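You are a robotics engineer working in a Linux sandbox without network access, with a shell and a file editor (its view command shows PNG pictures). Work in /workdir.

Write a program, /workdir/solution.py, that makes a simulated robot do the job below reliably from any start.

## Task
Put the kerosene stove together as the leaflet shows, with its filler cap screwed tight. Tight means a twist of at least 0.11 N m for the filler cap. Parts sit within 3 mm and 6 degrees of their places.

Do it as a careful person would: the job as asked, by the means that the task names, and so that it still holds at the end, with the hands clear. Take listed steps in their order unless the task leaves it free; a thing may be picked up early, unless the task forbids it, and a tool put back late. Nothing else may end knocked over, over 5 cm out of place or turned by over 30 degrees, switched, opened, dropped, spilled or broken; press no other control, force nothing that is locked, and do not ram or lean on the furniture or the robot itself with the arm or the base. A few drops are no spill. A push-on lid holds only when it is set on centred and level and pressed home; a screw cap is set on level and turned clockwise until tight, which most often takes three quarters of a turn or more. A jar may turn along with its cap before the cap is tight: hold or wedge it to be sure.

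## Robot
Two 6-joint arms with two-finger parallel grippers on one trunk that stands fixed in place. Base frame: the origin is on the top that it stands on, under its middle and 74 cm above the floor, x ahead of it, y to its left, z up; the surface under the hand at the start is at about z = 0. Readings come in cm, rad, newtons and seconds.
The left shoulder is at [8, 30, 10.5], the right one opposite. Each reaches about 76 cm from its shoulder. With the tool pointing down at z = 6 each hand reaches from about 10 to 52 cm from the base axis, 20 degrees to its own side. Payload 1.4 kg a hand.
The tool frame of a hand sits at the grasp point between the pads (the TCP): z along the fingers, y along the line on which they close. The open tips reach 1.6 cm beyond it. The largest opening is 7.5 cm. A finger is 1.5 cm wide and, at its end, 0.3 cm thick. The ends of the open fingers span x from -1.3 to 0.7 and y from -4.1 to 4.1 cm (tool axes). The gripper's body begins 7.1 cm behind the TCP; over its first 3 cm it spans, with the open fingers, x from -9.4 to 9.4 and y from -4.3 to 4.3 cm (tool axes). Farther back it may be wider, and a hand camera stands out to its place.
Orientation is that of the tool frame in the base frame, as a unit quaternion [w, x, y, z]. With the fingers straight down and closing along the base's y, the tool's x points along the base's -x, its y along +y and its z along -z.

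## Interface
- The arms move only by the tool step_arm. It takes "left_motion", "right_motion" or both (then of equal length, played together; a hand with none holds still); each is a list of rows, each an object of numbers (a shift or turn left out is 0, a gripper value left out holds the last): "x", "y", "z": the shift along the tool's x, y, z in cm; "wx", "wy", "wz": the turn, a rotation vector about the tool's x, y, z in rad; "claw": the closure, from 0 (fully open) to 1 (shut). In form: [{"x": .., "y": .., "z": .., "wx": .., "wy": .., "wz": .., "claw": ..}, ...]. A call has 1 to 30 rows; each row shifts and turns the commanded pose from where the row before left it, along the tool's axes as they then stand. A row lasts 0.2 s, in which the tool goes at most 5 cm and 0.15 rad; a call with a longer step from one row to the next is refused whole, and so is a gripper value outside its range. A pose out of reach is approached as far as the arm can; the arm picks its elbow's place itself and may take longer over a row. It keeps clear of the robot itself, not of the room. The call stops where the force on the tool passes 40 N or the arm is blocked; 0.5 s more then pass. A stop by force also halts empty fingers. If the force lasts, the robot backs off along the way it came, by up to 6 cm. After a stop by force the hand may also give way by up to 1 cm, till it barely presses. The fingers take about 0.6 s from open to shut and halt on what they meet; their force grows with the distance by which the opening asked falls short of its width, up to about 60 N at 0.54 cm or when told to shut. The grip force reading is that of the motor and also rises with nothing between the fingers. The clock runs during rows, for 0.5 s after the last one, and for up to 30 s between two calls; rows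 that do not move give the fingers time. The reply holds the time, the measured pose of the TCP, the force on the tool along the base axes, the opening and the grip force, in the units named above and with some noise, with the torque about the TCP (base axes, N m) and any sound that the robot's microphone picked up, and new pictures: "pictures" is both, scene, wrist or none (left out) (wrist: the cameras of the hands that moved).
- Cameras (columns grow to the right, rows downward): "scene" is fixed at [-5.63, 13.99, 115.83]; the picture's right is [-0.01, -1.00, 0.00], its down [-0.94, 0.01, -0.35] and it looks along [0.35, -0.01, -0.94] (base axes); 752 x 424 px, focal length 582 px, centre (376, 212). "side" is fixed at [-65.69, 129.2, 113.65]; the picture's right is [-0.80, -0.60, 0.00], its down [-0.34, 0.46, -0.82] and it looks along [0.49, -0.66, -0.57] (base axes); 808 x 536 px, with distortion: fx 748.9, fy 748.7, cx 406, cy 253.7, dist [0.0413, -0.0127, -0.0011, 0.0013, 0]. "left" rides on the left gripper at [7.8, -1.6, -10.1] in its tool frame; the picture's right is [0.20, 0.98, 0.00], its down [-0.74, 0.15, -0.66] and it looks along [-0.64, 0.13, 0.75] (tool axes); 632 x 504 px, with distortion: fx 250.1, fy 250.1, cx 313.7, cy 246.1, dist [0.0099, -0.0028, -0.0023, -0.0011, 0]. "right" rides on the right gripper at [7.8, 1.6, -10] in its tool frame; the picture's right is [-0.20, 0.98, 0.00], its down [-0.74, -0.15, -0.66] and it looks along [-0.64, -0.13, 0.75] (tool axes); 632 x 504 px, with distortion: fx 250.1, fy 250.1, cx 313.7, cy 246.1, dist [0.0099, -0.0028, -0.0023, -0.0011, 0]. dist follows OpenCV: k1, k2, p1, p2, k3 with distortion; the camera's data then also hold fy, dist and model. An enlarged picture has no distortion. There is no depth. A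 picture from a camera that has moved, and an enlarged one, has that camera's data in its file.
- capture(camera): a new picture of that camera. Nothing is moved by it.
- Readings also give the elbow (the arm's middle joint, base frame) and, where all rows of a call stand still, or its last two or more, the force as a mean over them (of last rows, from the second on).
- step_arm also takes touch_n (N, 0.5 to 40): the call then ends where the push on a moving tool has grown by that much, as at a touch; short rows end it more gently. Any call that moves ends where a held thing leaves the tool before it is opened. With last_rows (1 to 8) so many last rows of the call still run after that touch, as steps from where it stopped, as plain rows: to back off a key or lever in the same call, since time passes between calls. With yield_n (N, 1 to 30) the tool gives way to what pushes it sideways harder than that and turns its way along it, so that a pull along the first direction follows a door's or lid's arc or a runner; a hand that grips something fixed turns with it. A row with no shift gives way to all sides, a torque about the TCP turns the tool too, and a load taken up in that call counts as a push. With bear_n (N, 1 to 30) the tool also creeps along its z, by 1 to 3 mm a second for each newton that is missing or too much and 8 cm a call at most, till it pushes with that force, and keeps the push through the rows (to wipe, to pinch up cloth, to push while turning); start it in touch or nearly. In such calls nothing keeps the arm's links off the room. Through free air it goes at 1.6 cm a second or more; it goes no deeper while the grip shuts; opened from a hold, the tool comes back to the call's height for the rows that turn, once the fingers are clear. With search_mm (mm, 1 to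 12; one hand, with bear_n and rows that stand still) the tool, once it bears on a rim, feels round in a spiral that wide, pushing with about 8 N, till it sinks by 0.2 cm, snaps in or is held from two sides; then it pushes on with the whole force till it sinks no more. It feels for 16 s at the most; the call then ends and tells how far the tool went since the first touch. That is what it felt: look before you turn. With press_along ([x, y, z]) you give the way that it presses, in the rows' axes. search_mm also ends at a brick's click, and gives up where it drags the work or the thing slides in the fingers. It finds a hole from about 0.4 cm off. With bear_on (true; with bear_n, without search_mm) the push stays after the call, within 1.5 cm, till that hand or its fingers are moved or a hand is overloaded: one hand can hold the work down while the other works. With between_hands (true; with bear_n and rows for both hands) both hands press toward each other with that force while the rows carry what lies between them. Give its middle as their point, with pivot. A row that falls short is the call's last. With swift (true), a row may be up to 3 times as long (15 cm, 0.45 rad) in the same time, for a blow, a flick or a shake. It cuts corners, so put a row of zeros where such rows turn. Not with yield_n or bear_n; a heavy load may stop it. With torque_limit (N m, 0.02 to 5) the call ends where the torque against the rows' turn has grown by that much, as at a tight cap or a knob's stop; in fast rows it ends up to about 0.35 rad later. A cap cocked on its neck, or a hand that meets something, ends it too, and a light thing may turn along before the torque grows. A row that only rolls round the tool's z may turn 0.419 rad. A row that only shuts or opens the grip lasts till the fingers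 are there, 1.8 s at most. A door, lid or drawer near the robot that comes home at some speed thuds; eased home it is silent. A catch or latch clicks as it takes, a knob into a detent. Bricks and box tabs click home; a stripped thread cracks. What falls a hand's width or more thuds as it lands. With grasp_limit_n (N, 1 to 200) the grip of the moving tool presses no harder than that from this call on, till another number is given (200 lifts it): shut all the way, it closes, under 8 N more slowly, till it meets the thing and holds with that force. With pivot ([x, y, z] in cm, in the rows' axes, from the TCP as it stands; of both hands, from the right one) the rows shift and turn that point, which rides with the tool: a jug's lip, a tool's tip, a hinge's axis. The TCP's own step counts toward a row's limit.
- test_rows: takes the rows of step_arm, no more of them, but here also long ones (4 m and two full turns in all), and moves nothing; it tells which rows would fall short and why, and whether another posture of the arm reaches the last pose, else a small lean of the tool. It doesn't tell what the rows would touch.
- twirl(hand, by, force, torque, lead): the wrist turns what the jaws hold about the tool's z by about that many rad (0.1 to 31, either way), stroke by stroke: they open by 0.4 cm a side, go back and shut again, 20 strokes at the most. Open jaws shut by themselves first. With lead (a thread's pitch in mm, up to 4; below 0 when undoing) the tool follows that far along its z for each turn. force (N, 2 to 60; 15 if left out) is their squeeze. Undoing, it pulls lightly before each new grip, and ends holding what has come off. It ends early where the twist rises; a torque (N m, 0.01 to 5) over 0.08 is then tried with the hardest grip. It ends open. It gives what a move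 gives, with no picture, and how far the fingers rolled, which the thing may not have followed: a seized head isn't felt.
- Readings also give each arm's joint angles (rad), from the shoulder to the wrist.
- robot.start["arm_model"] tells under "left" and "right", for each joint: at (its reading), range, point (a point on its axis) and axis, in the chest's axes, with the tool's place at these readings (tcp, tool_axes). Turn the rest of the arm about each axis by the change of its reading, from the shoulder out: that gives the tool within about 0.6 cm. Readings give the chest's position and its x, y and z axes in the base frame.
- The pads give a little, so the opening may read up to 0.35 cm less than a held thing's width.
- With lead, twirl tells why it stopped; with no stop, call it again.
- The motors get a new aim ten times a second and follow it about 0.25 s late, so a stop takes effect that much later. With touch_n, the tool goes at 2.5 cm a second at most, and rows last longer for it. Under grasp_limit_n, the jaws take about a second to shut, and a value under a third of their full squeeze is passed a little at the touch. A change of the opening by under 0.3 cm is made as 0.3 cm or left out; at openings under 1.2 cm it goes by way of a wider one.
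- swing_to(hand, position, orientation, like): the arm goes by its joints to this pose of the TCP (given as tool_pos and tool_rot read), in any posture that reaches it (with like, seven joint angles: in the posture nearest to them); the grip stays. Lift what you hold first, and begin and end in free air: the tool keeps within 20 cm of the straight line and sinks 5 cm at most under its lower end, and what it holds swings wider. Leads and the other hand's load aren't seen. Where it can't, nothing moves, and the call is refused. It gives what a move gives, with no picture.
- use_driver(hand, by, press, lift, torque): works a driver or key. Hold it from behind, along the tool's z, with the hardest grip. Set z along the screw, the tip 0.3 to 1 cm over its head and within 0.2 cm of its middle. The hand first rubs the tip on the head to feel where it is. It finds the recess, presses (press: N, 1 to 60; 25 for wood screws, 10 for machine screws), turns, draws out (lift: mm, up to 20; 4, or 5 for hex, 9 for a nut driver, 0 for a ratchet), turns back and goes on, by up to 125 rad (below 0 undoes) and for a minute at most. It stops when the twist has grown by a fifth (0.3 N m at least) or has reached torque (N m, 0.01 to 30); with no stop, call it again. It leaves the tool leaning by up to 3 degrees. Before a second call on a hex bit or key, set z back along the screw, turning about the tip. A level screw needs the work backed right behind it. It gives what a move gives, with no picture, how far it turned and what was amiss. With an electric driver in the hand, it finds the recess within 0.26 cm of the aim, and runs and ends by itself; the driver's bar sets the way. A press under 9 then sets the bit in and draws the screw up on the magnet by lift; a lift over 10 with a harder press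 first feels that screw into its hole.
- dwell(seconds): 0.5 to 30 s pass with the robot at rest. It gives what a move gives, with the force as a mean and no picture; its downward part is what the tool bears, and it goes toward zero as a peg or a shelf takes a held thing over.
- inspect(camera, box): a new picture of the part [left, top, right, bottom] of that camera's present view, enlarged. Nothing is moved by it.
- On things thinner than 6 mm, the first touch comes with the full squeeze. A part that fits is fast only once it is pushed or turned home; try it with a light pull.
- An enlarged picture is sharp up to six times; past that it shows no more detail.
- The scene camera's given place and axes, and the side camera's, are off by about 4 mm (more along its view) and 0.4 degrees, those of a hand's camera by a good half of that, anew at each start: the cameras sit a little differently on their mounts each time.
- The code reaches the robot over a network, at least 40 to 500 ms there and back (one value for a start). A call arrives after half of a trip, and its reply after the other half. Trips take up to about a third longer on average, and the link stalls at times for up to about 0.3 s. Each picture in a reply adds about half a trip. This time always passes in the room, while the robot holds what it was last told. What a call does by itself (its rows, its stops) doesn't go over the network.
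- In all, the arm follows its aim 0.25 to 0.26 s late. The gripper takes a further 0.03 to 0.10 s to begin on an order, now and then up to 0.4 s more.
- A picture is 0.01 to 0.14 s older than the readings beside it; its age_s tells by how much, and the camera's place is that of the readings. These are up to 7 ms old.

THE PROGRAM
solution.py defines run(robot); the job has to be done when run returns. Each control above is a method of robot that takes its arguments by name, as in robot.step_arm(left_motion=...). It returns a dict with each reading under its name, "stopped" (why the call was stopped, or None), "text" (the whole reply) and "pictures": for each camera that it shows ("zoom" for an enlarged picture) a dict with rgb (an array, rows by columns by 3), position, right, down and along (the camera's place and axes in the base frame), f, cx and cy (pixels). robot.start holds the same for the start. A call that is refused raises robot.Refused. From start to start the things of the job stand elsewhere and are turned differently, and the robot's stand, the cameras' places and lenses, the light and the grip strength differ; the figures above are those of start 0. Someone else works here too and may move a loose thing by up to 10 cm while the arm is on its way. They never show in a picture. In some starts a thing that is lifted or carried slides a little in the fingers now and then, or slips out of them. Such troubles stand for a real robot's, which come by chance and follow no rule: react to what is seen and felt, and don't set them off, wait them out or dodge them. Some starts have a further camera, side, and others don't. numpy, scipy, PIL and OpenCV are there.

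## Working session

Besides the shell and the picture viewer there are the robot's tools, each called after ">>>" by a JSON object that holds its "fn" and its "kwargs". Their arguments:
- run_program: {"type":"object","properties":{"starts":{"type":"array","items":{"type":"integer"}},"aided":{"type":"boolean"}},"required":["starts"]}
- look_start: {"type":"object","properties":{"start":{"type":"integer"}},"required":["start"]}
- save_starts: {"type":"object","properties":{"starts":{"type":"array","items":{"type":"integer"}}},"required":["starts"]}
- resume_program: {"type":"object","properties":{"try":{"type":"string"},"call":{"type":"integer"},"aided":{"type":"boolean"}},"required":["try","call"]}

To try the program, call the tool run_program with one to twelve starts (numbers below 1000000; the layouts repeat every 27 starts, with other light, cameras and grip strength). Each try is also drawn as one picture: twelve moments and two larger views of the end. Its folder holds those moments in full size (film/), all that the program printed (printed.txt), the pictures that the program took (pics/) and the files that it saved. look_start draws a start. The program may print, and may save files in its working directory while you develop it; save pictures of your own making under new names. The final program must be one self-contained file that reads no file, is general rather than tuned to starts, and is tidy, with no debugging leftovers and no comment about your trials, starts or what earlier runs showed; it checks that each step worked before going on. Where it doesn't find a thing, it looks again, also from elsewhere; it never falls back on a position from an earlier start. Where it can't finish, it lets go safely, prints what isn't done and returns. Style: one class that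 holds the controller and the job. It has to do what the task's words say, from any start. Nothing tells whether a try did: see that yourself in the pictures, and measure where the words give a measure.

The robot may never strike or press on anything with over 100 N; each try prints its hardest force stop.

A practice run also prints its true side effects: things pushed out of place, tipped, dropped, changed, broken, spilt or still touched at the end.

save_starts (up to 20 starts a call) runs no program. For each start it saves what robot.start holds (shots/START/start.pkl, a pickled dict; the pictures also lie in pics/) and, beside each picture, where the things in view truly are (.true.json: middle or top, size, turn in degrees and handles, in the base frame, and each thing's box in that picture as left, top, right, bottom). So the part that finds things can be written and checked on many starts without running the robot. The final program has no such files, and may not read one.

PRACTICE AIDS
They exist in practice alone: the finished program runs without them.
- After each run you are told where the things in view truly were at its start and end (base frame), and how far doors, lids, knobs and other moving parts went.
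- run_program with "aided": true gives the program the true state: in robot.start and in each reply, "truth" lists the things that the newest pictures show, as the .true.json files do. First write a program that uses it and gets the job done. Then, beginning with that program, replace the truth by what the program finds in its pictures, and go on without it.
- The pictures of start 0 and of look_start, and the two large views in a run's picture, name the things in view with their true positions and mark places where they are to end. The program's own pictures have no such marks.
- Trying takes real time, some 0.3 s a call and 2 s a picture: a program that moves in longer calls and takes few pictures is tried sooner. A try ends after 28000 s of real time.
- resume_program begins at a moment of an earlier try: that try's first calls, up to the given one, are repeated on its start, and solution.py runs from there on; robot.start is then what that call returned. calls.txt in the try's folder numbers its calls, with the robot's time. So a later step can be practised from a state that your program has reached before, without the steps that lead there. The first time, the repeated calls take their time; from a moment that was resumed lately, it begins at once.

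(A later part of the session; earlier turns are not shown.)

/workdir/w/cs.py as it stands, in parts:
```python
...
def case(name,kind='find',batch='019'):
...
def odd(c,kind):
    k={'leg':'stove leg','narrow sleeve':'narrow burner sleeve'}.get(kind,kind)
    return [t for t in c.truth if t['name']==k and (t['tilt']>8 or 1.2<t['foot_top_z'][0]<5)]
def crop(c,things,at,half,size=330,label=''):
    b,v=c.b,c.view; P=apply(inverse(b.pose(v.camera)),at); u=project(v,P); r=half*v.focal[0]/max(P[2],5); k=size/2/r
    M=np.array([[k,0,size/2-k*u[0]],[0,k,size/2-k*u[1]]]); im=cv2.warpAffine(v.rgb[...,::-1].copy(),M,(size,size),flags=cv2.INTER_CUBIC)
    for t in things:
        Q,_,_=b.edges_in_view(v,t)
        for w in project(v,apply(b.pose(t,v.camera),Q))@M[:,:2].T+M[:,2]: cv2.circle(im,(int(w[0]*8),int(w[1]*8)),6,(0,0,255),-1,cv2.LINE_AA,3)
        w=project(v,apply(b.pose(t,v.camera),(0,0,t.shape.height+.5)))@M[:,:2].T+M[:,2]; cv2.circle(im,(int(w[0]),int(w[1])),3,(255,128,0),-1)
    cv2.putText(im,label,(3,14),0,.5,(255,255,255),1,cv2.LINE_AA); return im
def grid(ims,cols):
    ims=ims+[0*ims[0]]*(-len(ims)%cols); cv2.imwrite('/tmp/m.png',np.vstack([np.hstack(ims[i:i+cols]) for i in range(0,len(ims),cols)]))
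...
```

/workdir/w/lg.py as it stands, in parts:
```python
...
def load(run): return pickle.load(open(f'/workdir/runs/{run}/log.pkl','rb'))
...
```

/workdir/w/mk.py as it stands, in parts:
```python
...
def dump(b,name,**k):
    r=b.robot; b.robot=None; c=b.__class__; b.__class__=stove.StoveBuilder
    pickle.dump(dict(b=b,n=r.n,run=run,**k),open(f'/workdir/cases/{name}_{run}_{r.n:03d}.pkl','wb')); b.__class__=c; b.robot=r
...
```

```bash
cd /workdir/w; cat src/e_job.py
```

```text
    # ------------------------------------------------------------ looking

    def calibrate(self, arm):
        """Looks at the tank and at what stands around it from several sides to learn the arm's errors."""
        yaws = np.radians(np.arange(0, 360, 15))
        tools, costs = [], []
        for rank, landmark in enumerate((self.tank, self.plate, self.drum, self.wide, self.wick_rack)):
            if self.known(landmark) and landmark.parent is None:
                top = max(self.pose(member)[2, 3] + member.shape.height for member in self.family(landmark))
                for tilt, away in product((0.3, 0.5, 0.7, 0.9), (9, 14, 20)):
                    tools.append(shift(*self.pose(landmark)[:2, 3], top) @ turn(2, yaws) @ turn(1, np.pi - tilt) @ shift(1, 0, -away))
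                    costs.append(self.strain(arm, tools[-1], (0, -4), FULL_OPENING) + 3 * np.sqrt(rank))
        postures, costs = self.posture(arm, np.vstack(tools)), np.hstack(costs)
        sightings = 0
        for opening in (6.0, 4.0, 2.0) * 3:
            goal = postures[costs.argmin()]
            costs += 5 * np.exp(-length(np.nan_to_num(postures - goal)) ** 2 / 0.8)
            self.travel(arm, goal, opening)
            view = self.hand_view(arm)
            self.see_fingers(view, arm)
            sightings += bool(self.see_around(view, 0))
            if sightings == 3:
                self.note("errors", self.state[arm.errors] * 100, self.state[arm.foot.block] * 10, self.state[arm.camera.block] * 10)
                return
        raise Trouble(f"the {arm.side} hand's camera does not see the things")

    def survey(self, suspect=None):
        """Checks in the scene camera's picture that the loose things are where they were, and seeks the others."""
        view = self.scene_view()
        if self.table is None:
            self.learn_table(view)
        for thing in filter(self.known, self.loose):
            if thing.parent or self.is_lying(thing):
                gone = thing is suspect
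            elif thing is suspect:
                gone = not self.see(view, thing, 0.5, shown=0.2, whole=True, extras=JOGGED[:2])
            else:
                gone = self.has_gone(view, thing)
            if gone:
                self.lose(thing)
        for thing in self.loose:
            if thing.base is None:
                self.find(view, thing)
                self.note("  find", thing.kind, self.known(thing) and to_step(self.pose(thing)))

    def seek(self, thing):
        """Looks for a thing with the free hands' cameras, from where it last was outwards; tells whether it was found."""
        stations = [thing.last * (1, 1, 0)] * bool(thing.last.any()) + list(product((14, 32, 50), range(-50, 51, 20), (0,)))
        for point in sorted(np.array(stations, float), key=lambda station: length(station - thing.last)):
            arm = min(self.arms, key=lambda one: (bool(one.held), length(one.stand[:3, 3] - point)))
            with suppress(Trouble):
                if not self.other(arm).held:
                    self.park(self.other(arm))
                self.travel(arm, self.viewpoint(arm, point, 1.1))
                view = self.hand_view(arm)
                self.see_around(view)
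                self.note("SEEK", thing.kind, point)
                if self.find(view, thing):
                    return True
        return False

    # ------------------------------------------------------------ handling parts

    def approach(self, arm, tool, opening):
        """Goes to a low pose by way of a high one, from which it checks that nothing below has been moved."""
        goal = self.posture(arm, tool)
        high = raised(self.pose(arm.foot), goal, 16 - tool[2, 3])
        if tool[2, 3] < 13 and not arm.shunned and self.gaps(arm, high[None], hand_balls(opening), [arm.body])[0] > 1:
            self.travel(arm, high, opening)
            view = self.hand_view(arm)
            for thing in self.near(view, 30):
                if self.has_gone(view, thing):
                    raise Missing(thing)
        self.travel(arm, goal, opening)

    def sight(self, arm, thing):
        """Makes sure from close by where a part is."""
        view = self.hand_view(arm)
        holder_shows = self.see_holder(view, thing.parent)
        if self.is_lying(thing):
            before = self.pose(thing)
            self.lose(thing)
            if not self.find(view, thing) or length(self.miss(thing, before) * (4, 4, 4, 1, 1, 1)) > 2:
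                raise Trouble(f"the {thing.kind} lies otherwise")
        elif not self.see(view, thing, 0.35, extras=ASKEW[:2] if thing.parent else JOGGED):
            raise Missing(thing if holder_shows else self.root(thing))

    def take(self, job):
        """Looks at a part from above, grips it and lifts it clear."""
        arm, thing, grip = job.arm, job.thing, job.grip
        rise = self.rise(thing, grip)
        self.approach(arm, shift(z=rise) @ self.pose(thing) @ job.hold @ job.skew, grip.opening)
        self.sight(arm, thing)
        goal = self.pose(thing) @ job.hold @ job.skew
        try:
            self.glide(arm, [shift(z=rise - 0.8) @ goal, goal])
            self.settle(arm, arm.hand, goal, (0.03, 0.03, 0.03, 0.1, 0.1, 0.12))
        except Stopped:
            if abs(self.miss(arm.hand, goal)[3:] / (0.35, 0.35, 0.6)).max() > 1:
                raise
        lift = self.free_height(thing, self.pose(thing))
        astray = to_step(self.pose(thing, arm.hand) @ job.hold @ job.skew)
        self.set_fingers(arm, 0)
        self.note("width", arm.opening, self.reply[arm.side + "_finger_force"], "astray", astray * 10)
        if not self.is_gripping(arm, grip):
            raise Trouble(f"the fingers missed the {thing.kind}")
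        self.put(thing, arm.hand, to_pose(astray * (0, 1, 0, 1, 0, 1)) @ inverse(job.hold),
                 (0.04, 0.02, 0.06, 0.1, 0.05, 0.08) if grip.wall else
                 (0.015, 0.03, 0.015, 0.2, 0.02, 0.2) if self.is_lying(thing) else (0.008, 0.015, 0.015, 0.06, 0.02, 0.06))
        arm.held, arm.grip, thing.failures = thing, grip, 0
        self.lift(arm, lift + 0.5)
        self.note("lifted", lift, self.pose(thing)[2, 3], arm.opening)
        if not self.is_gripping(arm, grip):
            if arm.opening > 0.05:
                self.lift(arm, -0.9)
            raise Trouble(f"the {thing.kind} slid through the fingers")

    def is_gripping(self, arm, grip):
        return abs(arm.opening - grip.width) < 0.5 and arm.opening > 0.05

    def see_holder(self, view, holder):
        """Whether a view shows a rack or the stove where it is expected; the bare table is always there."""
        if holder not in self.family(self.tank):
            self.see_around(view)
            return holder is None or any(self.see(view, holder, whole=whole, extras=JOGGED) for whole in (True, False))
        seen = [self.see(view, self.tank, 0.45, shown=0.08, extras=JOGGED[:2])]
        seen += [self.see(view, member, 0.45, shown=0.08) for member in self.family(self.tank)[1:]
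                 if member.shape.radius > 2.5 or member.kind == "leg"]
        return any(seen) or self.see(view, self.tank, 0.45, shown=0.05, whole=True, extras=JOGGED)

    def above_seat(self, job, height, aside=(0, 0)):
        """The pose of a job's part at some height above its seat."""
        return shift(*aside, height) @ self.pose(job.seat.parent) @ job.target

    def aim(self, job, arm, zoom=1.0):
        """Looks at the held part and at what it goes into; tells whether the latter shows."""
        view = self.hand_view(arm, self.above_seat(job, job.seat.depth + 1.5)[:3, 3], zoom)
        if not self.is_gripping(job.arm, job.arm.grip):
            raise Trouble(f"the {job.thing.kind} slipped out of the fingers")
        seen = self.see_holder(view, job.seat.parent)
        if not self.see(view, job.thing, 0.3, extras=SLID):
            self.note("HELD NOT SEEN")
        return seen

    def watch(self, job):
        """Has the free hand look from the side at the held part and at what it goes into; tells whether the latter shows."""
        free, mouth = self.other(job.arm), self.above_seat(job, job.seat.depth + 0.3)[:3, 3]
        self.travel(free, self.viewpoint(free, mouth, 0.6, [self.pose(job.arm.camera)[:3, 3]], [job.thing]))
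        self.note("WATCH", self.pose(free.camera)[:3, 3] - mouth)
        far = length(self.pose(free.camera)[:3, 3] - mouth)
        self.loosen(job.thing, SLID[1] / 2)
        seen = self.aim(job, free, far / 18)
        if seen and job.thing.shape.radius < 2.5:
            self.aim(job, free, far / 7)
        self.park(free)
        return seen

    def lower(self, job, aside, slack):
        """Lowers the lined-up part slowly and in stages; tells whether it went in all the way."""
        arm, thing, depth = job.arm, job.thing, job.seat.depth
        for height in [*np.arange(depth - 0.8, -0.1, -0.9), -0.25]:
            loose = slack * (2.5, 2.5, 1, 0.6, 0.6, 0.4) if height > depth - 1.2 else slack
            self.nudge(arm, thing, self.above_seat(job, height, aside), loose, 0.05, free=False, bearing=height > -0.2)
            self.note("dip" if height > depth - 1.2 else "down", self.miss(thing, self.above_seat(job, max(height, 0))) * 10, "F", self.reply[arm.side + "_force"])
            if self.miss(thing, self.above_seat(job, max(height, 0)))[5] < -0.42:
                return False
        return True

    def set_in(self, job):
        """Carries the held part over its seat, lines it up and lowers it in."""
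        arm, thing, depth = job.arm, job.thing, job.seat.depth

        def tool(height):
            return self.above_seat(job, height) @ self.pose(arm.hand, thing)

        lift = max(self.free_height(thing, self.above_seat(job, 0)), depth + 1.5)
        self.travel(arm, raised(self.pose(arm.foot), self.posture(arm, tool(depth + 1.5)), lift - depth - 1.5))
        if not (self.aim(job, arm) or self.watch(job)):
            raise Missing(self.root(job.seat.parent))
        if not np.isfinite(self.strain(arm, tool(0)[None], (0, depth + 0.5), arm.opening, [thing])):
            raise Trouble(f"the {thing.kind} cannot be set in as it is held")
        self.glide(arm, [tool(max(lift - 1.5, depth + 1.2)), tool(depth + 0.5)])
        small = thing.shape.radius < 2.5
        fine = 0.07 if small else 0.1
        slack = np.array([0.015, 0.015, {"plate": 0.008, "support": 0.02}.get(thing.kind, 0.3), fine, fine, 0.25])
        sight = np.arctan2(*(tool(0) - self.pose(arm.camera))[1::-1, 3])
        for attempt, aside in enumerate([(0, 0)] * 4 + [polar(0.2, sight + k * np.pi / 2) for k in (2, 0, 1, 3)]):
            seen = self.aim(job, arm, 1 + small)
            if attempt in (2, 4) or (attempt == 1 and not seen):
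                self.watch(job)
            self.settle(arm, thing, self.above_seat(job, depth + 0.4, aside), slack)
            if self.lower(job, aside, slack):
                return
            self.lift(arm, self.miss(thing, self.above_seat(job, depth + 0.6))[5])
        raise Trouble(f"the {thing.kind} does not go in")

    def let_go(self, job):
        """Opens the fingers, draws back and checks that the part sits as it should."""
        arm, thing, seat = job.arm, job.thing, job.seat
        felt = -self.miss(thing, self.above_seat(job, 0))[5]
        self.set_fingers(arm, job.grip.release)
        arm.held = None
        self.put(thing, seat.parent, job.target, (0.02, 0.02, 0.02, 0.05, 0.05, 0.1) if seat.parent else ON_TABLE)
        self.lift(arm, self.rise(thing, job.grip))
        view = self.hand_view(arm)
        self.see_holder(view, seat.parent)
        seen = self.see(view, thing, 0.35, extras=ASKEW)
        self.note("seated", to_step(inverse(job.target) @ self.pose(thing, seat.parent)) * 10, "felt", felt * 10, seen)
        if seat.parent and not self.sits(thing, job.target):
            raise Trouble(f"the {thing.kind} does not sit in its place")

    def screw(self, job):
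        """Turns the cap clockwise, stroke by stroke, until it resists three times running."""
        arm, cap, grip = job.arm, self.cap, job.grip
        height = CAP_LOOSE

        def tool(yaw, rise=0.0):
            return self.pose(self.tank) @ shift(*FILLER, height + rise) @ turn(2, yaw) @ grip.pose

        def yaw_now(near):
            across = self.pose(arm.hand, self.tank)[:2, 1]
            return near + (np.arctan2(-across[0], across[1]) - near + np.pi) % (2 * np.pi) - np.pi

        across = grip.pose[:2, 1]
        grip = Record(**{**vars(grip), "pose": turn(2, -np.arctan2(-across[0], across[1])) @ grip.pose})
        start = yaw_now(0)
        offsets = np.radians(np.arange(0, 181, 10))
        usable = [np.cumprod(self.strain(arm, tool(start + sign * offsets), (0,), grip.release, [cap]) < 8).sum()
                  for sign in (-1, 1)]
        low = start - offsets[max(usable[0] - 1, 1)]
        high = min(start + offsets[max(usable[1] - 1, 0)], low + np.pi)
        self.note("stroke", np.degrees([low, start, high]))
        turned, stops = 0.0, []
        while turned < 25:
            while start > low + 0.15:
                try:
                    self.glide(arm, [tool(yaw, -0.15) for yaw in np.linspace(start, low, int((start - low) / 0.3) + 2)[1:]],
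                               0.5, free=False, bearing=False, torque_limit=0.2)
                    turned, start = turned + start - low, low
                except Stopped as stop:
                    if "torque" not in str(stop):
                        raise
                    turned, start = turned + start - yaw_now(start), yaw_now(start)
                    stops.append(turned)
                self.note("turn", turned, stops, "miss", self.miss(arm.hand, tool(start)) * 10, "F", self.reply[arm.side + "_force"], "T", self.reply[arm.side + "_wrist_torque"], arm.opening)
                if len(stops) > 2 and stops[-1] - stops[-3] < 0.3:
                    job.target = shift(*FILLER, CAP_TIGHT)
                    return
            self.set_fingers(arm, grip.release)
            arm.held = None
            self.put(cap, self.tank, shift(*FILLER, height), (0.03, 0.03, 0, 0.04, 0.04, 0.2))
            start = high
            self.glide(arm, [tool(yaw) for yaw in np.linspace(low, high, 12)[1:]], 0.85)
            view = self.hand_view(arm)
            self.see(view, self.tank, extras=JOGGED[:2])
            self.see(view, cap)
            height = self.pose(cap, self.tank)[2, 3]
            self.note("cap", to_step(shift(*np.negative(FILLER)) @ self.pose(cap, self.tank)), to_step(self.pose(self.tank)))
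            self.settle(arm, arm.hand, tool(high), (0.02, 0.02, 0.2, 0.08, 0.08, 0.12))
            self.set_fingers(arm, 0)
        raise Trouble("the cap does not get tight")

    def mount(self, things, seats):
        """Brings one of the things into one of the seats, or to a spot on the way there."""
        job = self.plan(things, seats)
        final = job.seat in seats
        self.note("=====", job.thing.kind, job.arm.side, job.cost, "tilt", job.grip.tilt, "w", job.grip.width, "t", self.reply["t"], "" if final else f"RELAY {job.target[:2, 3]}")
        for arm in self.arms:
            if arm is not job.arm:
                self.park(arm)
        if not job.arm.held:
            self.take(job)
        self.set_in(job)
        if job.thing is self.cap and final:
            self.screw(job)
        self.let_go(job)
        if final:
            job.thing.seat = job.seat
        for arm in self.arms:
            arm.shunned = []

    def withdraw(self, arm):
        """Takes an arm out of the way; one that holds a part stays over the table."""
        aside = np.r_[0.35 * PARKED[arm.side][0], TUCKED[1:]] if arm.held else PARKED[arm.side]
        for _ in range(3):
            with suppress(Trouble):
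                self.lift(arm, 4)
            with suppress(Trouble):
                return self.travel(arm, aside + self.offsets(arm))

    def recover(self, trouble):
        """Draws the arms back, keeping what they still hold, and looks where things are now."""
        for arm in self.arms:
            if self.is_parked(arm):
                continue
            self.hand_view(arm)
            arm.shunned.append(self.true_joints(arm))
            if arm.held and ("left the tool" in str(trouble) or not self.is_gripping(arm, arm.grip)):
                self.lose(arm.held)
                arm.held = None
            if arm.held:
                arm.held.failures += 1
            else:
                with suppress(Trouble):
                    self.set_fingers(arm, arm.opening + 1.2)
            self.withdraw(arm)
        self.survey(trouble.thing if isinstance(trouble, Missing) else None)

    # ------------------------------------------------------------ the job

    def leaflet_steps(self):
        """The leaflet's steps: the parts of each, and the seats that they go into."""
        def seat(parent, place, mouth, floor):
            return Record(parent=parent, pose=place @ shift(z=floor), depth=mouth - floor)

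        middle = np.eye(4)
        return [([self.cap], [seat(self.tank, shift(*FILLER), NECK_TOP, CAP_LOOSE)]),
                (self.wicks, [seat(self.tank, shift(*at), BURNER_TOP, TANK_TOP) for at in WICK_HOLES]),
                ([self.drum], [seat(self.tank, middle, 9.41, BURNER_FLOOR)]),
                ([self.wide], [seat(self.tank, middle, 9.38, BURNER_FLOOR)]),
                ([self.narrow], [seat(self.tank, middle, 9.64, BURNER_FLOOR)]),
                ([self.spreader], [seat(self.narrow, middle, 11.4, 10.35)]),
                (self.legs, [seat(self.tank, shift(*at), SOCKET_TOP, TANK_TOP) for at in SOCKETS]),
                ([self.plate], [seat(self.tank, middle, TANK_TOP + 14.9, TANK_TOP + 13.45)]),
                (self.supports, [seat(self.plate, slot, 1.26, 0.5) for slot in SLOTS])]

    def prepare(self):
        """Finds the things and learns the arms' errors."""
        for arm in self.arms:
            self.unfold(arm)
        self.survey()
        for arm in self.arms:
            with suppress(Trouble):
                self.calibrate(arm)
            self.park(arm)
        if not all(map(self.known, self.things)):
            self.survey()
        for thing in self.loose:
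            if thing.base is None:
                self.seek(thing)

    def complete(self, parts, seats):
        """Carries out one of the leaflet's steps, and mends what goes wrong in it."""
        for _ in range(2 * len(parts) + 9):
            for thing in map(self.root, [seats[0].parent, *parts]):
                if not self.known(thing) and not self.seek(thing):
                    raise Trouble(f"the {thing.kind} is nowhere to be seen")
            things = [part for part in parts if part.seat is None]
            if not things:
                return
            try:
                self.mount(things, self.free_seats(things[0]))
            except Trouble as trouble:
                self.note("TROUBLE", trouble)
                self.recover(trouble)
        raise Trouble(f"the {parts[0].kind} could not be put in place")

    def finish(self):
        """Puts down what is still held, parks the arms and tells what is not done."""
        for arm in self.arms:
            for _ in range(3):
                with suppress(Trouble):
                    if arm.held:
                        arm.shunned.append(self.true_joints(arm))
                        self.mount([arm.held], [])
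            if not arm.held and not self.is_parked(arm):
                self.withdraw(arm)
        undone = [part.kind for parts, _ in self.steps for part in parts if part.seat is None]
        print("Not in place: " + ", ".join(undone) if undone else "The stove is put together.")

    def build(self):
        try:
            self.prepare()
            for parts, seats in self.steps:
                self.complete(parts, seats)
        except Trouble as trouble:
            print(f"Stopped, as {trouble}.")
        finally:
            self.finish()


def run(robot):
    StoveBuilder(robot).build()
```

```bash
cd /workdir/w; cat src/c_motion.py; cat cs.py; cat drop_stub.py; cat drops.txt; cat solution_dev.py; cat build.py; cat ed.py
```

```text
    # ------------------------------------------------------------ moving

    def order(self, control, **arguments):
        """Calls a control that moves the robot and takes in the readings."""
        try:
            self.reply = getattr(self.robot, control)(**arguments)
        except self.robot.Refused as refusal:
            raise Trouble(f"a move was refused: {refusal}") from None
        for arm in self.arms:
            joints = np.round(read_joints(self.reply, arm.side) / ENCODER_STEP) * ENCODER_STEP
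            steps = np.diff(np.vstack([arm.joints, arm.way + joints - arm.way[-1]]), axis=0)
            for step in steps:
                arm.play = np.clip(arm.play - step / JOINT_PLAY, -1, 1)
            travel = abs(steps).sum(0)
            kept = np.exp(-travel - 0.3 * travel.max())
            self.state[arm.drift] *= kept
            self.spread[arm.drift] *= kept[:, None]
            self.spread[:, arm.drift] *= kept
            self.spread[arm.drift, arm.drift] += np.diag(ARM_DRIFT ** 2 * (1 - kept ** 2) + (travel > 0) * ENCODER_STEP ** 2 / 12)
            arm.joints, arm.way, arm.opening = joints, joints[None], self.reply[arm.side + "_grip_width"]
            arm.body.shape = arm_shape(arm.stand, joints)
        stopped = self.reply["stopped"] or ("out of reach" in self.reply["text"] and "out of reach")
        if stopped:
            for arm in self.arms:
                arm.command, arm.in_step = arm.joints, False
            raise Stopped(stopped)

    def swing(self, arm, joints):
        """Goes to a posture by an absolute order, after which the commanded pose is known."""
        pose = tool_pose(arm.stand, joints)
        self.order("swing_to", hand=arm.side, position=pose[:3, 3].tolist(), like=self.reply[arm.side + "_joint angles"],
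                   orientation=np.roll(Rotation.from_matrix(pose[:3, :3]).as_quat(), 1).tolist())
        arm.command, arm.in_step = joints, True

    def droop(self, arm, joints):
        """How far the soft joints give way under the weight of the held part."""
        middle = tool_pose(arm.stand, joints) @ self.pose(arm.held, arm.hand) @ shift(z=0.4 * arm.held.shape.height)
        rising = (adjoint(shift(*-middle[:3, 3])) @ joint_screws(arm.stand, joints))[5]
        return JOINT_GIVE * WEIGHTS[arm.held.kind] * rising

    def move(self, arm, stretches, pace=0.85, opening=None, free=True, bearing=True, **options):
        """Follows lists of postures, given as joint readings, and slows down at the end of each list.

        Each command leads its joint by what friction holds it back and, if the hand bears a part, by its droop.
        Moves in free air improve that lead.
        """
        way = arm.joints[None]
        for postures in stretches:
            way = np.vstack([way, paced(arm.stand, np.vstack([way[-1], postures]), pace)[1:]])
        steps, lag = np.diff(way, axis=0), arm.friction * joint_lag(way[-1])
        lead = np.clip(arm.command - arm.joints - arm.bias - arm.droop, -1.2 * lag, 1.2 * lag)
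        span = abs(steps).sum(0)
        arm.bias = arm.bias * np.exp(-0.3 * span.max())
        rows = []
        for step, joints in zip(steps, way[1:]):
            lead = lead + np.minimum(abs(step) / 0.001, 1) * (np.sign(step) * lag - lead)
            arm.droop = self.droop(arm, joints) if arm.held and bearing else np.zeros(6)
            command = joints + arm.bias + lead + arm.droop
            rows += rows_between(tool_pose(arm.stand, arm.command), tool_pose(arm.stand, command))
            arm.command = command
        if opening is not None:
            rows[0]["claw"] = 1 - opening / FULL_OPENING
        parts = np.array_split(rows, (len(rows) + 29) // 30)
        for part, stretch in zip(parts, np.array_split(np.vstack([way, way[-1]]), len(parts))):
            arm.way = stretch
            self.order("step_arm", **{arm.side + "_motion": list(part)}, **options)
        miss = way[-1] - arm.joints
        if free and abs(miss).max() > 0.06:
            arm.in_step = False
            raise Trouble(f"the {arm.side} arm fell short")
        if free:
            miss = np.clip(miss, -0.015, 0.015) * (span > 0.002)
            arm.bias = np.clip(arm.bias + 0.5 * miss, -0.035, 0.035)
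            arm.friction = np.clip(arm.friction + 0.15 * miss * np.sign(lead) / lag, 0.4, 2)

    def unfold(self, arm):
        """From the starting posture up, back and aside, clear of the scene camera's view."""
        tucked = np.r_[arm.joints[0], TUCKED[1:]]
        self.move(arm, [[arm.joints + (0, -0.3, -0.1, 0, 0, 0), tucked, np.r_[PARKED[arm.side][0], TUCKED[1:]]]], free=False)
        self.swing(arm, PARKED[arm.side])

    def posture(self, arm, tools):
        """The true joint angles for true tool poses."""
        return solve_joints(self.pose(arm.foot), tools)

    def offsets(self, arm):
        """Roughly, what the true joints differ from their readings."""
        return self.joint_errors(arm, MID_POSTURE, np.zeros(6)) @ self.state

    def readings_for(self, arm, postures):
        """The joint readings at which the arm, going by these true postures, has them."""
        if np.isnan(postures).any():
            raise Trouble(f"a place is out of the {arm.side} arm's reach")
        play, last, offsets, readings = arm.play, self.true_joints(arm), self.offsets(arm), []
        for joints in postures:
            play = np.where(abs(joints - last) > 2e-4, np.sign(last - joints), play)
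            readings.append(joints - self.joint_errors(arm, joints - offsets, play) @ self.state)
            last = joints
        return np.clip(readings, JOINT_LOW + 0.02, JOINT_HIGH - 0.02)

    def travel(self, arm, goal, opening=None):
        """Goes to a true posture by a free way, and meanwhile sets the opening."""
        if not arm.in_step:
            with suppress(Trouble):
                self.swing(arm, arm.joints + arm.bias + arm.droop)
        stops = self.route(arm, goal, max(arm.opening, opening or 0))
        self.move(arm, self.readings_for(arm, stops)[:, None], opening=opening)

    def park(self, arm):
        if not self.is_parked(arm):
            self.travel(arm, PARKED[arm.side] + self.offsets(arm))

    def glide(self, arm, goals, pace=0.4, **options):
        """Takes the hand along straight lines to these true poses."""
        start, postures = self.pose(arm.hand), []
        for goal in goals:
            step = to_step(inverse(start) @ goal)
            count = int(length(step[3:]) + 10 * length(step[:3])) + 1
            postures += [self.posture(arm, start @ to_pose(step * (k + 1) / count)) for k in range(count)]
            start = goal
        self.move(arm, [self.readings_for(arm, postures)], pace, **options)

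    def lift(self, arm, height):
        self.glide(arm, [shift(z=height) @ self.pose(arm.hand)], free=False)

    def miss(self, thing, goal):
        """The turn and shift, in base axes, that would bring a thing to a goal pose."""
        pose = self.pose(thing)
        return np.r_[to_step(goal @ inverse(pose))[:3], goal[:3, 3] - pose[:3, 3]]

    def nudge(self, arm, thing, goal, slack, pace=0.3, **options):
        """A small move of the hand or what it holds.  A joint that moves stops a little amiss, so few are used."""
        joints = self.true_joints(arm)
        slopes = adjoint(shift(*-self.pose(thing)[:3, 3])) @ joint_screws(self.pose(arm.foot), joints) / np.array(slack)[:, None]
        wanted = self.miss(thing, goal) / slack
        best = np.inf, None
        for used in list(product((0, 1), repeat=6))[1:]:
            part = slopes * used
            change = np.linalg.solve(part.T @ part + np.eye(6) * 300, part.T @ wanted)
            cost = ((wanted - part @ change) ** 2).sum() + ((part * JOINT_SCATTER) ** 2).sum() + 300 * change @ change
            best = min(best, (cost, change), key=lambda one: one[0])
        self.move(arm, [self.readings_for(arm, [joints + best[1]])], pace, **options)

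    def settle(self, arm, thing, goal, slack):
        """Nudges the hand or what it holds until it is at a goal pose within the slack."""
        for _ in range(6):
            self.note("  miss", self.miss(thing, goal) * 10)
            if abs(self.miss(thing, goal) / slack).max() < 1:
                return
            self.nudge(arm, thing, goal, slack)

    def set_fingers(self, arm, opening):
        self.order("step_arm", **{arm.side + "_motion": [{"claw": 1 - min(opening / FULL_OPENING, 1)}]})
from dbg import *
import io,contextlib
_L={}
def case(name,kind='find',batch='019'):
    s,n=name.split('_'); d=pickle.load(open(f'/workdir/cases/{kind}_{batch}_start{s}_{n}.pkl','rb')); b=d['b']; run,n=d['run'],d['n']
    L=_L.setdefault(run,None) or calls(run); _L[run]=L
    i=max(k for k in range(n+1) if L[k][0]=='capture' and L[k][1]['camera']=='scene')
    d['truth']=L[i][2].get('truth',[])
    if kind=='plan' or d['camera'] is b.scene:
        b.robot=R8([(L[k][0],L[k][1],fill(run,k,L[k][2])) for k in [0]+list(range(i,i+10))]); v=b.scene_view()
    else:
        v=make_view(list(fill(run,n,L[n][2])['pictures'].values())[0],d['camera']); v.blocked=d['blocked']
    b.robot=None; d['view']=v
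    return Record(**d)
def odd(c,kind):
    k={'leg':'stove leg','narrow sleeve':'narrow burner sleeve'}.get(kind,kind)
    return [t for t in c.truth if t['name']==k and (t['tilt']>8 or 1.2<t['foot_top_z'][0]<5)]
def crop(c,things,at,half,size=330,label=''):
    b,v=c.b,c.view; P=apply(inverse(b.pose(v.camera)),at); u=project(v,P); r=half*v.focal[0]/max(P[2],5); k=size/2/r
    M=np.array([[k,0,size/2-k*u[0]],[0,k,size/2-k*u[1]]]); im=cv2.warpAffine(v.rgb[...,::-1].copy(),M,(size,size),flags=cv2.INTER_CUBIC)
    for t in things:
        Q,_,_=b.edges_in_view(v,t)
        for w in project(v,apply(b.pose(t,v.camera),Q))@M[:,:2].T+M[:,2]: cv2.circle(im,(int(w[0]*8),int(w[1]*8)),6,(0,0,255),-1,cv2.LINE_AA,3)
        w=project(v,apply(b.pose(t,v.camera),(0,0,t.shape.height+.5)))@M[:,:2].T+M[:,2]; cv2.circle(im,(int(w[0]),int(w[1])),3,(255,128,0),-1)
    cv2.putText(im,label,(3,14),0,.5,(255,255,255),1,cv2.LINE_AA); return im
def grid(ims,cols):
    ims=ims+[0*ims[0]]*(-len(ims)%cols); cv2.imwrite('/tmp/m.png',np.vstack([np.hstack(ims[i:i+cols]) for i in range(0,len(ims),cols)]))
if __name__=='__main__':
    ims=[]
    for name in sys.argv[1:]:
        c=case(name); b,t=c.b,c.thing; o=io.StringIO(); t0=time.time()
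        with contextlib.redirect_stdout(o): ok=b.find(c.view,t)
        tr=sorted(odd(c,t.kind),key=lambda x:length(x['centre']-t.last)); mid=(b.pose(t)@shift(z=t.shape.height/2))[:3,3] if ok else None
        at=np.array(tr[0]['centre']) if tr else mid if ok else t.last
        if ok and tr: x=min(tr,key=lambda x:length(x['centre']-mid)); at=np.array(x['centre']) if length(x['centre']-mid)<4 else at
        print(name,t.kind,c.by,ok,mid,o.getvalue().split()[-1],[(x['centre'],x['tilt']) for x in tr],'%.0fs'%(time.time()-t0))
        ims.append(crop(c,[t]*ok,at,t.shape.height*.55+2.5,label=name))
    grid(ims,6)
import sys,time,traceback,os; sys.path.insert(0,'/workdir/w')
from stove import *
from px import Proxy
np.set_printoptions(suppress=True,linewidth=200)
class Dropper(StoveBuilder):
    """practice only: lets go of parts in the air, to try the recovery"""
    def set_in(self,job):
        if self.drops.get(job.thing.kind,0)>0 and not job.thing.last.any() and job.seat.parent:
            self.drops[job.thing.kind]-=1; a=job.arm; r=self.rnd
            with suppress(Trouble):
                to=(self.pose(self.tank)-self.pose(a.hand))[:2,3]; to=to/length(to)*r.uniform(1,5)
                self.glide(a,[shift(*to,r.uniform(1.5,6))@self.pose(a.hand)@turn(0,r.normal(0,.12))@turn(1,r.normal(0,.12))],free=False)
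            self.note('DROP',job.thing.kind,self.pose(job.thing)[:3,3]); self.set_fingers(a,a.opening+1.5)
            raise Trouble('the held thing left the tool')
        super().set_in(job)
    def complete(self,parts,seats):
        k=parts[0].kind
        if k not in self.drops: return
        try:
            if k=='wick tube':
                for _ in range(14):
                    done=[p for p in parts if p.seat]; fell=[p for p in parts if p.last.any() and not p.seat]
                    if not fell and not self.drops[k]: return
                    super().complete(fell or [[p for p in parts if not p.seat][self.rnd.integers(5)]],seats)
            else: super().complete(parts,seats)
        except Trouble as t:
            self.note('TROUBLE GIVEN UP',t)
            if any(a.held for a in self.arms) or k in('leg','plate','narrow sleeve'): raise
def run(robot):
    so=sys.stdout; sys.stdout=open('log.txt','w')
    import shutil; shutil.copy('/workdir/w/stove.py','stove_used.py')
    s=int(os.getcwd().split('start')[-1]); b=Dropper(Proxy(robot)); b.rnd=np.random.default_rng(s)
    b.drops=eval(open('/workdir/w/drops.txt').read())[s]
    try: b.build()
    except Exception: traceback.print_exc(file=sys.stdout); so.write('EXCEPTION\n')
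    finally: print('cpu',time.process_time()); sys.stdout.flush(); sys.stdout=so
{**{s:{'wick tube':3,'leg':2,'plate':0,'support':2} for s in (3,9,18,24)},
 **{s:{'wick tube':2,'leg':2,'plate':1,'support':1} for s in (11,25)},
 **{s:{'cap':1,'drum':1,'wide sleeve':1,'narrow sleeve':1,'spreader':1} for s in (4,22)}}
import sys,time,traceback; sys.path.insert(0,'/workdir/w')
from stove import *
from px import Proxy
np.set_printoptions(suppress=True,linewidth=200)
def run(robot):
    so=sys.stdout; sys.stdout=open('log.txt','w')
    import shutil; shutil.copy('/workdir/w/stove.py','stove_used.py')
    b=StoveBuilder(Proxy(robot))
    try: b.build()
    except Exception: traceback.print_exc(file=sys.stdout); so.write('EXCEPTION\n')
    finally: print('cpu',time.process_time()); sys.stdout.flush(); sys.stdout=so
import glob
s=''.join(open(f).read() for f in sorted(glob.glob('/workdir/w/src/[a-z]_*.py')))
open('/workdir/w/stove.py','w').write(s)
A,B,C,D,E=[f'/workdir/w/src/{n}.py' for n in('a_base','b_est','c_motion','d_plan','e_job')]
def sub(f,a,b,n=1):
    s=open(f).read(); assert s.count(a)>=1,(f,a); open(f,'w').write(s.replace(a,b) if n==0 else s.replace(a,b,n))
def between(f,a,b,new):
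    s=open(f).read(); i=s.index(a); j=s.index(b,i) if b else len(s); open(f,'w').write(s[:i]+new+s[j:])
```

```bash
cd /workdir/w; cat dbg.py mk.py; cat > t62.py <<'EOF'
from cs import *
S='11_062 11_212 11_240 18_053 18_236 18_260 18_673 18_697 22_216 24_053 24_178 24_202 25_053 25_174 25_196 3_057 3_157 3_356 3_377 4_054 4_265 9_060 9_208 9_229'.split()
H='3_061 3_087 3_161 3_491 3_508 9_063 9_090 9_231 18_284 18_301 18_452 18_511 18_529 18_757 22_218 22_234 4_268 11_064 11_190 11_462 11_481 24_204 25_198'.split()
out={}
for n in sorted(S+H,key=lambda n:[int(x) for x in n.split('_')]):
    c=case(n); out[n]=c
    print(n,'S' if n in S else 'H',c.thing.kind,c.by,np.round(c.thing.last,1),[(x['centre'],x['tilt'],x['yaw']) for x in odd(c,c.thing.kind)])
pickle.dump(out,open('/workdir/cases/all019.pkl','wb'))
EOF
python3 t62.py; ls -la /workdir/cases/all019.pkl; df -h /workdir | tail -1
```

```text
import sys,pickle,time,cv2,numpy as np,json
sys.path.insert(0,'/workdir/w')
from mont import mont
np.set_printoptions(precision=3,suppress=True,linewidth=200)
import stove as S
from stove import *
def overlay(b,view,things,k=1,im=None,col=(0,0,255)):
    if im is None: im=cv2.resize(np.ascontiguousarray(view.rgb[...,::-1]),None,fx=k,fy=k,interpolation=cv2.INTER_CUBIC if k>1 else cv2.INTER_AREA)
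    for t in things:
        P,_,_=b.edges_in_view(view,t)
        for u in project(view,apply(b.pose(t,view.camera),P)): cv2.circle(im,(int(((u[0]+.5)*k-.5)*8),int(((u[1]+.5)*k-.5)*8)),5,col,-1,cv2.LINE_AA,3)
    return im

from px import *
class R8:
    def __init__(s,L): s.start=L[0][2]; s.q=[r for n,k,r in L if k.get('camera')=='scene']
    def capture(s,**k): return s.q.pop(0)
    inspect=capture
import glob,os
def survey_builder(s):
    """builder with arms parked and the scene view of layout s"""
    runs=sorted((f for f in glob.glob("/workdir/runs/0[1-9]*_start*/calls.pkl") if int(f.split("start")[1].split("/")[0])%27==s and os.path.exists(f[:-9]+"stove_used.py") and f.split("/")[3][:3] not in ("015","016")),reverse=True) or sorted(glob.glob(f"/workdir/runs/*_start{s}/calls.pkl"))
    if runs:
        run=runs[0].split('/')[-2]; L=calls(run); i=[n for n,c in enumerate(L) if c[0]=='capture' and c[1]['camera']=='scene'][0]
        L=[(c[0],c[1],fill(run,n,c[2])) for n,c in enumerate(L[:i+10]) if n==0 or n>=i]; q=PARKED
    else:
        L=pickle.load(open(f'/workdir/runs/008_start{s}/log.pkl','rb')); q={h:np.array([0,-1.1,1,-.3,0,0]) for h in PARKED}
    b=StoveBuilder(R8(L))
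    for a in b.arms: a.body.shape=arm_shape(a.stand,q[a.side])
    v=b.scene_view()
    return b,v
def topmap(b,v):
    im=edge_map(v,b.pose(b.scene),0)[1][...,::-1].copy(); im[b.table==0]//=2
    for t in b.solid_things():
        if t.kind not in ('arm','trunk'):
            P=apply(b.pose(t),t.shape.points); e=b.pose(b.scene)[:3,3]; P=e+(P-e)*(e[2]/(e[2]-P[:,2:]))
            for u in (P[:,:2]-(MAP_X[0],MAP_Y[0]))/MAP_STEP: cv2.circle(im,(int(u[0]),int(u[1])),1,(0,0,255),-1)
    return np.ascontiguousarray(im.transpose(1,0,2)[::-1,::-1])
"""mk.py RUN..: replays with the run's code and saves the state at each find of a lost thing, and each failed plan"""
import sys,importlib.util,pickle,io,contextlib,os
sys.path.insert(0,'/workdir/w')
run=sys.argv[1]
spec=importlib.util.spec_from_file_location('stove',f'/workdir/runs/{run}/stove_used.py'); stove=importlib.util.module_from_spec(spec); sys.modules['stove']=stove; spec.loader.exec_module(stove)
from px import *
spec=importlib.util.spec_from_file_location('sol',f'/workdir/runs/{run}/solution.py'); sol=importlib.util.module_from_spec(spec); spec.loader.exec_module(sol)
Base=getattr(sol,'Dropper',stove.StoveBuilder)
def dump(b,name,**k):
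    r=b.robot; b.robot=None; c=b.__class__; b.__class__=stove.StoveBuilder
    pickle.dump(dict(b=b,n=r.n,run=run,**k),open(f'/workdir/cases/{name}_{run}_{r.n:03d}.pkl','wb')); b.__class__=c; b.robot=r
seen={}
class B(Base):
    def find(b,view,thing):
        if thing.last.any():
            key=(id(thing),view.camera is b.scene,sys._getframe(1).f_code.co_name); seen[key]=seen.get(key,0)+1
            if seen[key]<=(1 if key[1] else 3): dump(b,'find',thing=thing,camera=view.camera,blocked=view.blocked,by=key[2])
        return super().find(view,thing)
    def plan(b,things,seats):
        key=('plan',things[0].kind)
        try: return super().plan(things,seats)
        except stove.Trouble:
            if key not in seen: dump(b,'plan',things=things,seats=seats)
            seen[key]=1; raise
s=int(run.split('start')[1]); b=B(Replay(run)); b.rnd=np.random.default_rng(s); b.drops=eval(open('/workdir/w/drops.txt').read()).get(s)
b.__dict__.pop('finish',None)
with contextlib.redirect_stdout(io.StringIO()):
    try: b.build()
    except End as e: pass
print(run,b.robot.n,len(b.robot.L))
3_057 S wick tube survey [ 24.2 -16.1  11.1] [([37.2, -18.6, 0.6], 90, -98.0)]
3_061 H wick tube sight [ 40.  -18.6   0.6] [([37.2, -18.6, 0.6], 90, -98.0)]
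3_087 H wick tube sight [8.9 6.  0.6] [([37.2, -18.6, 0.6], 90, -98.0)]
3_157 S wick tube survey [ 27.7 -15.5   8.7] [([34.4, -21.2, 0.6], 90, 129.0)]
3_161 H wick tube sight [ 36.6 -18.7   0.6] [([34.4, -21.2, 0.6], 90, 129.0)]
3_356 S leg survey [24.  45.4  9.1] [([22.6, 56.4, 0.7], 90, 135.0)]
3_377 S leg survey [24.9 35.5 10.7] [([22.6, 56.4, 0.7], 90, 135.0), ([17.1, 22.1, 0.7], 90, 42.0)]
3_491 H leg sight [12.2 27.5  0.7] [([22.6, 56.4, 0.7], 90, 135.0), ([20.8, 47.6, 28.4], 21, -102.0), ([17.1, 22.1, 0.7], 90, 42.0)]
3_508 H leg sight [17.7 50.7  0.7] [([22.6, 56.4, 0.7], 90, 135.0), ([17.1, 22.1, 0.7], 90, 42.0)]
4_054 S cap survey [22.1 22.   5.7] []
4_265 S narrow sleeve survey [30.4  2.3  7.3] [([55.9, -3.0, 2.8], 90, 179.0)]
4_268 H narrow sleeve sight [55.6 -9.6  2.8] [([55.9, -3.0, 2.8], 90, 179.0)]
9_060 S wick tube survey [24.9 11.6  9. ] [([23.8, 12.0, 4.0], 10, -97.0), ([29.1, 9.4, 0.6], 90, -71.0)]
9_063 H wick tube sight [26.4  9.2  0.6] [([23.8, 12.0, 4.0], 10, -97.0), ([29.1, 9.4, 0.6], 90, -71.0)]
9_090 H wick tube sight [11.8 -6.3  0.6] [([23.8, 12.0, 4.0], 10, -97.0), ([29.1, 9.4, 0.6], 90, -71.0)]
9_208 S leg survey [14.  47.4 11.9] [([7.2, 41.7, 0.7], 90, 105.0)]
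9_229 S leg survey [ 6.9 52.2  9.3] [([-2.6, 48.4, 2.7], 110, -68.0), ([7.2, 41.7, 0.7], 90, 105.0)]
9_231 H leg sight [ 3.2 50.1  0.7] [([-2.6, 48.4, 2.7], 110, -68.0), ([7.2, 41.7, 0.7], 90, 105.0)]
11_062 S wick tube survey [ 18.5 -19.1   9.2] [([19.5, -19.6, 5.8], 0, -98.0)]
11_064 H wick tube seek [ 18.5 -19.1   9.2] [([19.5, -19.6, 5.8], 0, -98.0)]
11_190 H leg seek [19.4 44.   0.8] []
11_212 S leg survey [20.9 43.6  7.4] [([31.1, 40.9, 2.3], 106, -14.0)]
11_240 S leg survey [23.2 36.4  9.2] [([34.0, 43.0, 1.8], 101, 99.0), ([24.5, 40.0, 3.2], 70, -76.0)]
11_462 H leg sight [27.4 25.2  0.7] [([34.0, 43.0, 1.8], 101, 99.0), ([25.1, 31.9, 0.7], 90, 25.0)]
11_481 H leg sight [23.4 53.3  0.7] [([34.0, 43.0, 1.8], 101, 99.0), ([25.1, 31.9, 0.7], 90, 25.0)]
18_053 S wick tube survey [ 14.1 -53.3   7.6] [([13.8, -58.9, 3.2], 90, -10.0)]
18_236 S leg survey [14.4 -6.5 10.5] [([23.7, 5.6, 0.7], 90, -154.0)]
18_260 S leg survey [13.9 -7.2  8.4] [([23.7, 5.6, 0.7], 90, -154.0), ([6.3, -6.5, 4.8], 85, 71.0)]
18_284 H leg sight [26.9 -1.1  0.7] [([23.7, 5.6, 0.7], 90, -154.0), ([6.3, -6.5, 4.8], 85, 71.0)]
18_301 H leg sight [21.  10.2  0.7] [([23.7, 5.6, 0.7], 90, -154.0), ([5.7, -8.2, 2.8], 111, -152.0)]
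18_452 H leg sight [21.9 -5.3  0.7] [([19.8, 43.4, 29.0], 128, -73.0), ([5.7, -8.2, 2.8], 111, -152.0)]
18_511 H leg sight [13.  -8.3  0.7] [([26.6, -0.6, 0.7], 90, -43.0), ([5.7, -8.2, 2.8], 111, -152.0)]
18_529 H leg sight [-1.6 -7.3  0.7] [([5.7, -8.2, 2.8], 111, -152.0)]
18_673 S support survey [21.2  8.2  8.1] []
18_697 S support survey [18.6 15.3  6.7] []
18_757 H support sight [19.1 14.6  0.6] []
22_216 S narrow sleeve survey [ 18.2 -47.2   5.7] [([16.6, -57.5, 2.9], 90, 175.0)]
22_218 H narrow sleeve sight [ 15.4 -62.6   2.8] [([16.6, -57.5, 2.9], 90, 175.0)]
22_234 H narrow sleeve sight [ 34.8 -75.    2.8] [([16.6, -57.5, 2.9], 90, 175.0)]
24_053 S wick tube survey [ 25.5 -35.4   8.9] [([34.4, -35.6, 0.6], 90, -148.0)]
24_178 S leg survey [17.3  6.  11.8] [([11.3, -1.4, 0.7], 90, -51.0)]
24_202 S leg survey [19.8 11.8 10.2] [([15.7, -0.4, 1.5], 84, -75.0), ([11.2, -1.2, 0.7], 90, -52.0)]
24_204 H leg seek [19.8 11.8 10.2] [([15.7, -0.4, 1.5], 84, -75.0), ([11.2, -1.2, 0.7], 90, -52.0)]
25_053 S wick tube survey [ 33.1 -13.3   7.4] [([32.5, -17.2, 3.2], 90, 88.0)]
25_174 S leg survey [18.6 37.5 12. ] [([31.1, 36.5, 2.0], 103, 70.0)]
25_196 S leg survey [20.4 32.8 10.5] [([31.1, 36.5, 2.0], 103, 70.0), ([29.8, 30.7, 2.8], 100, -98.0)]
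25_198 H leg seek [20.4 32.8 10.5] [([31.1, 36.5, 2.0], 103, 70.0), ([29.8, 30.7, 2.8], 100, -98.0)]
-rw-r--r-- 1 agent agent 284349137 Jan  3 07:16 /workdir/cases/all019.pkl
/dev/vda        252G  5.3G   76G   7% /
```

```bash
cd /workdir/w; cat > t63.py <<'EOF'
from cs import *
C=pickle.load(open('/workdir/cases/all019.pkl','rb'))
ims=[]
for n,k in [('3_377',0),('3_377',1),('9_229',0),('9_229',1),('11_240',0),('11_240',1),('18_260',0),('18_260',1),('24_202',0),('25_196',0),('9_231',0),('18_284',0),('24_204',0),('25_198',0),('3_508',0)]:
    c=C[n]; t=odd(c,'leg')[k]
    ims.append(crop(c,[],np.array(t['centre']),11,size=330,label=n))
grid(ims,5)
print(odd(C['9_229'],'leg'))
EOF
python3 t63.py
```

```text
[{'name': 'stove leg', 'centre': [-2.6, 48.4, 2.7], 'size': [1.4, 1.4, 14.9], 'yaw': -68.0, 'tilt': 110, 'foot_top_z': [-0.6, 6.0]}, {'name': 'stove leg', 'centre': [7.2, 41.7, 0.7], 'size': [1.4, 1.4, 14.9], 'yaw': 105.0, 'tilt': 90, 'foot_top_z': [-0.2, 1.6]}]
```

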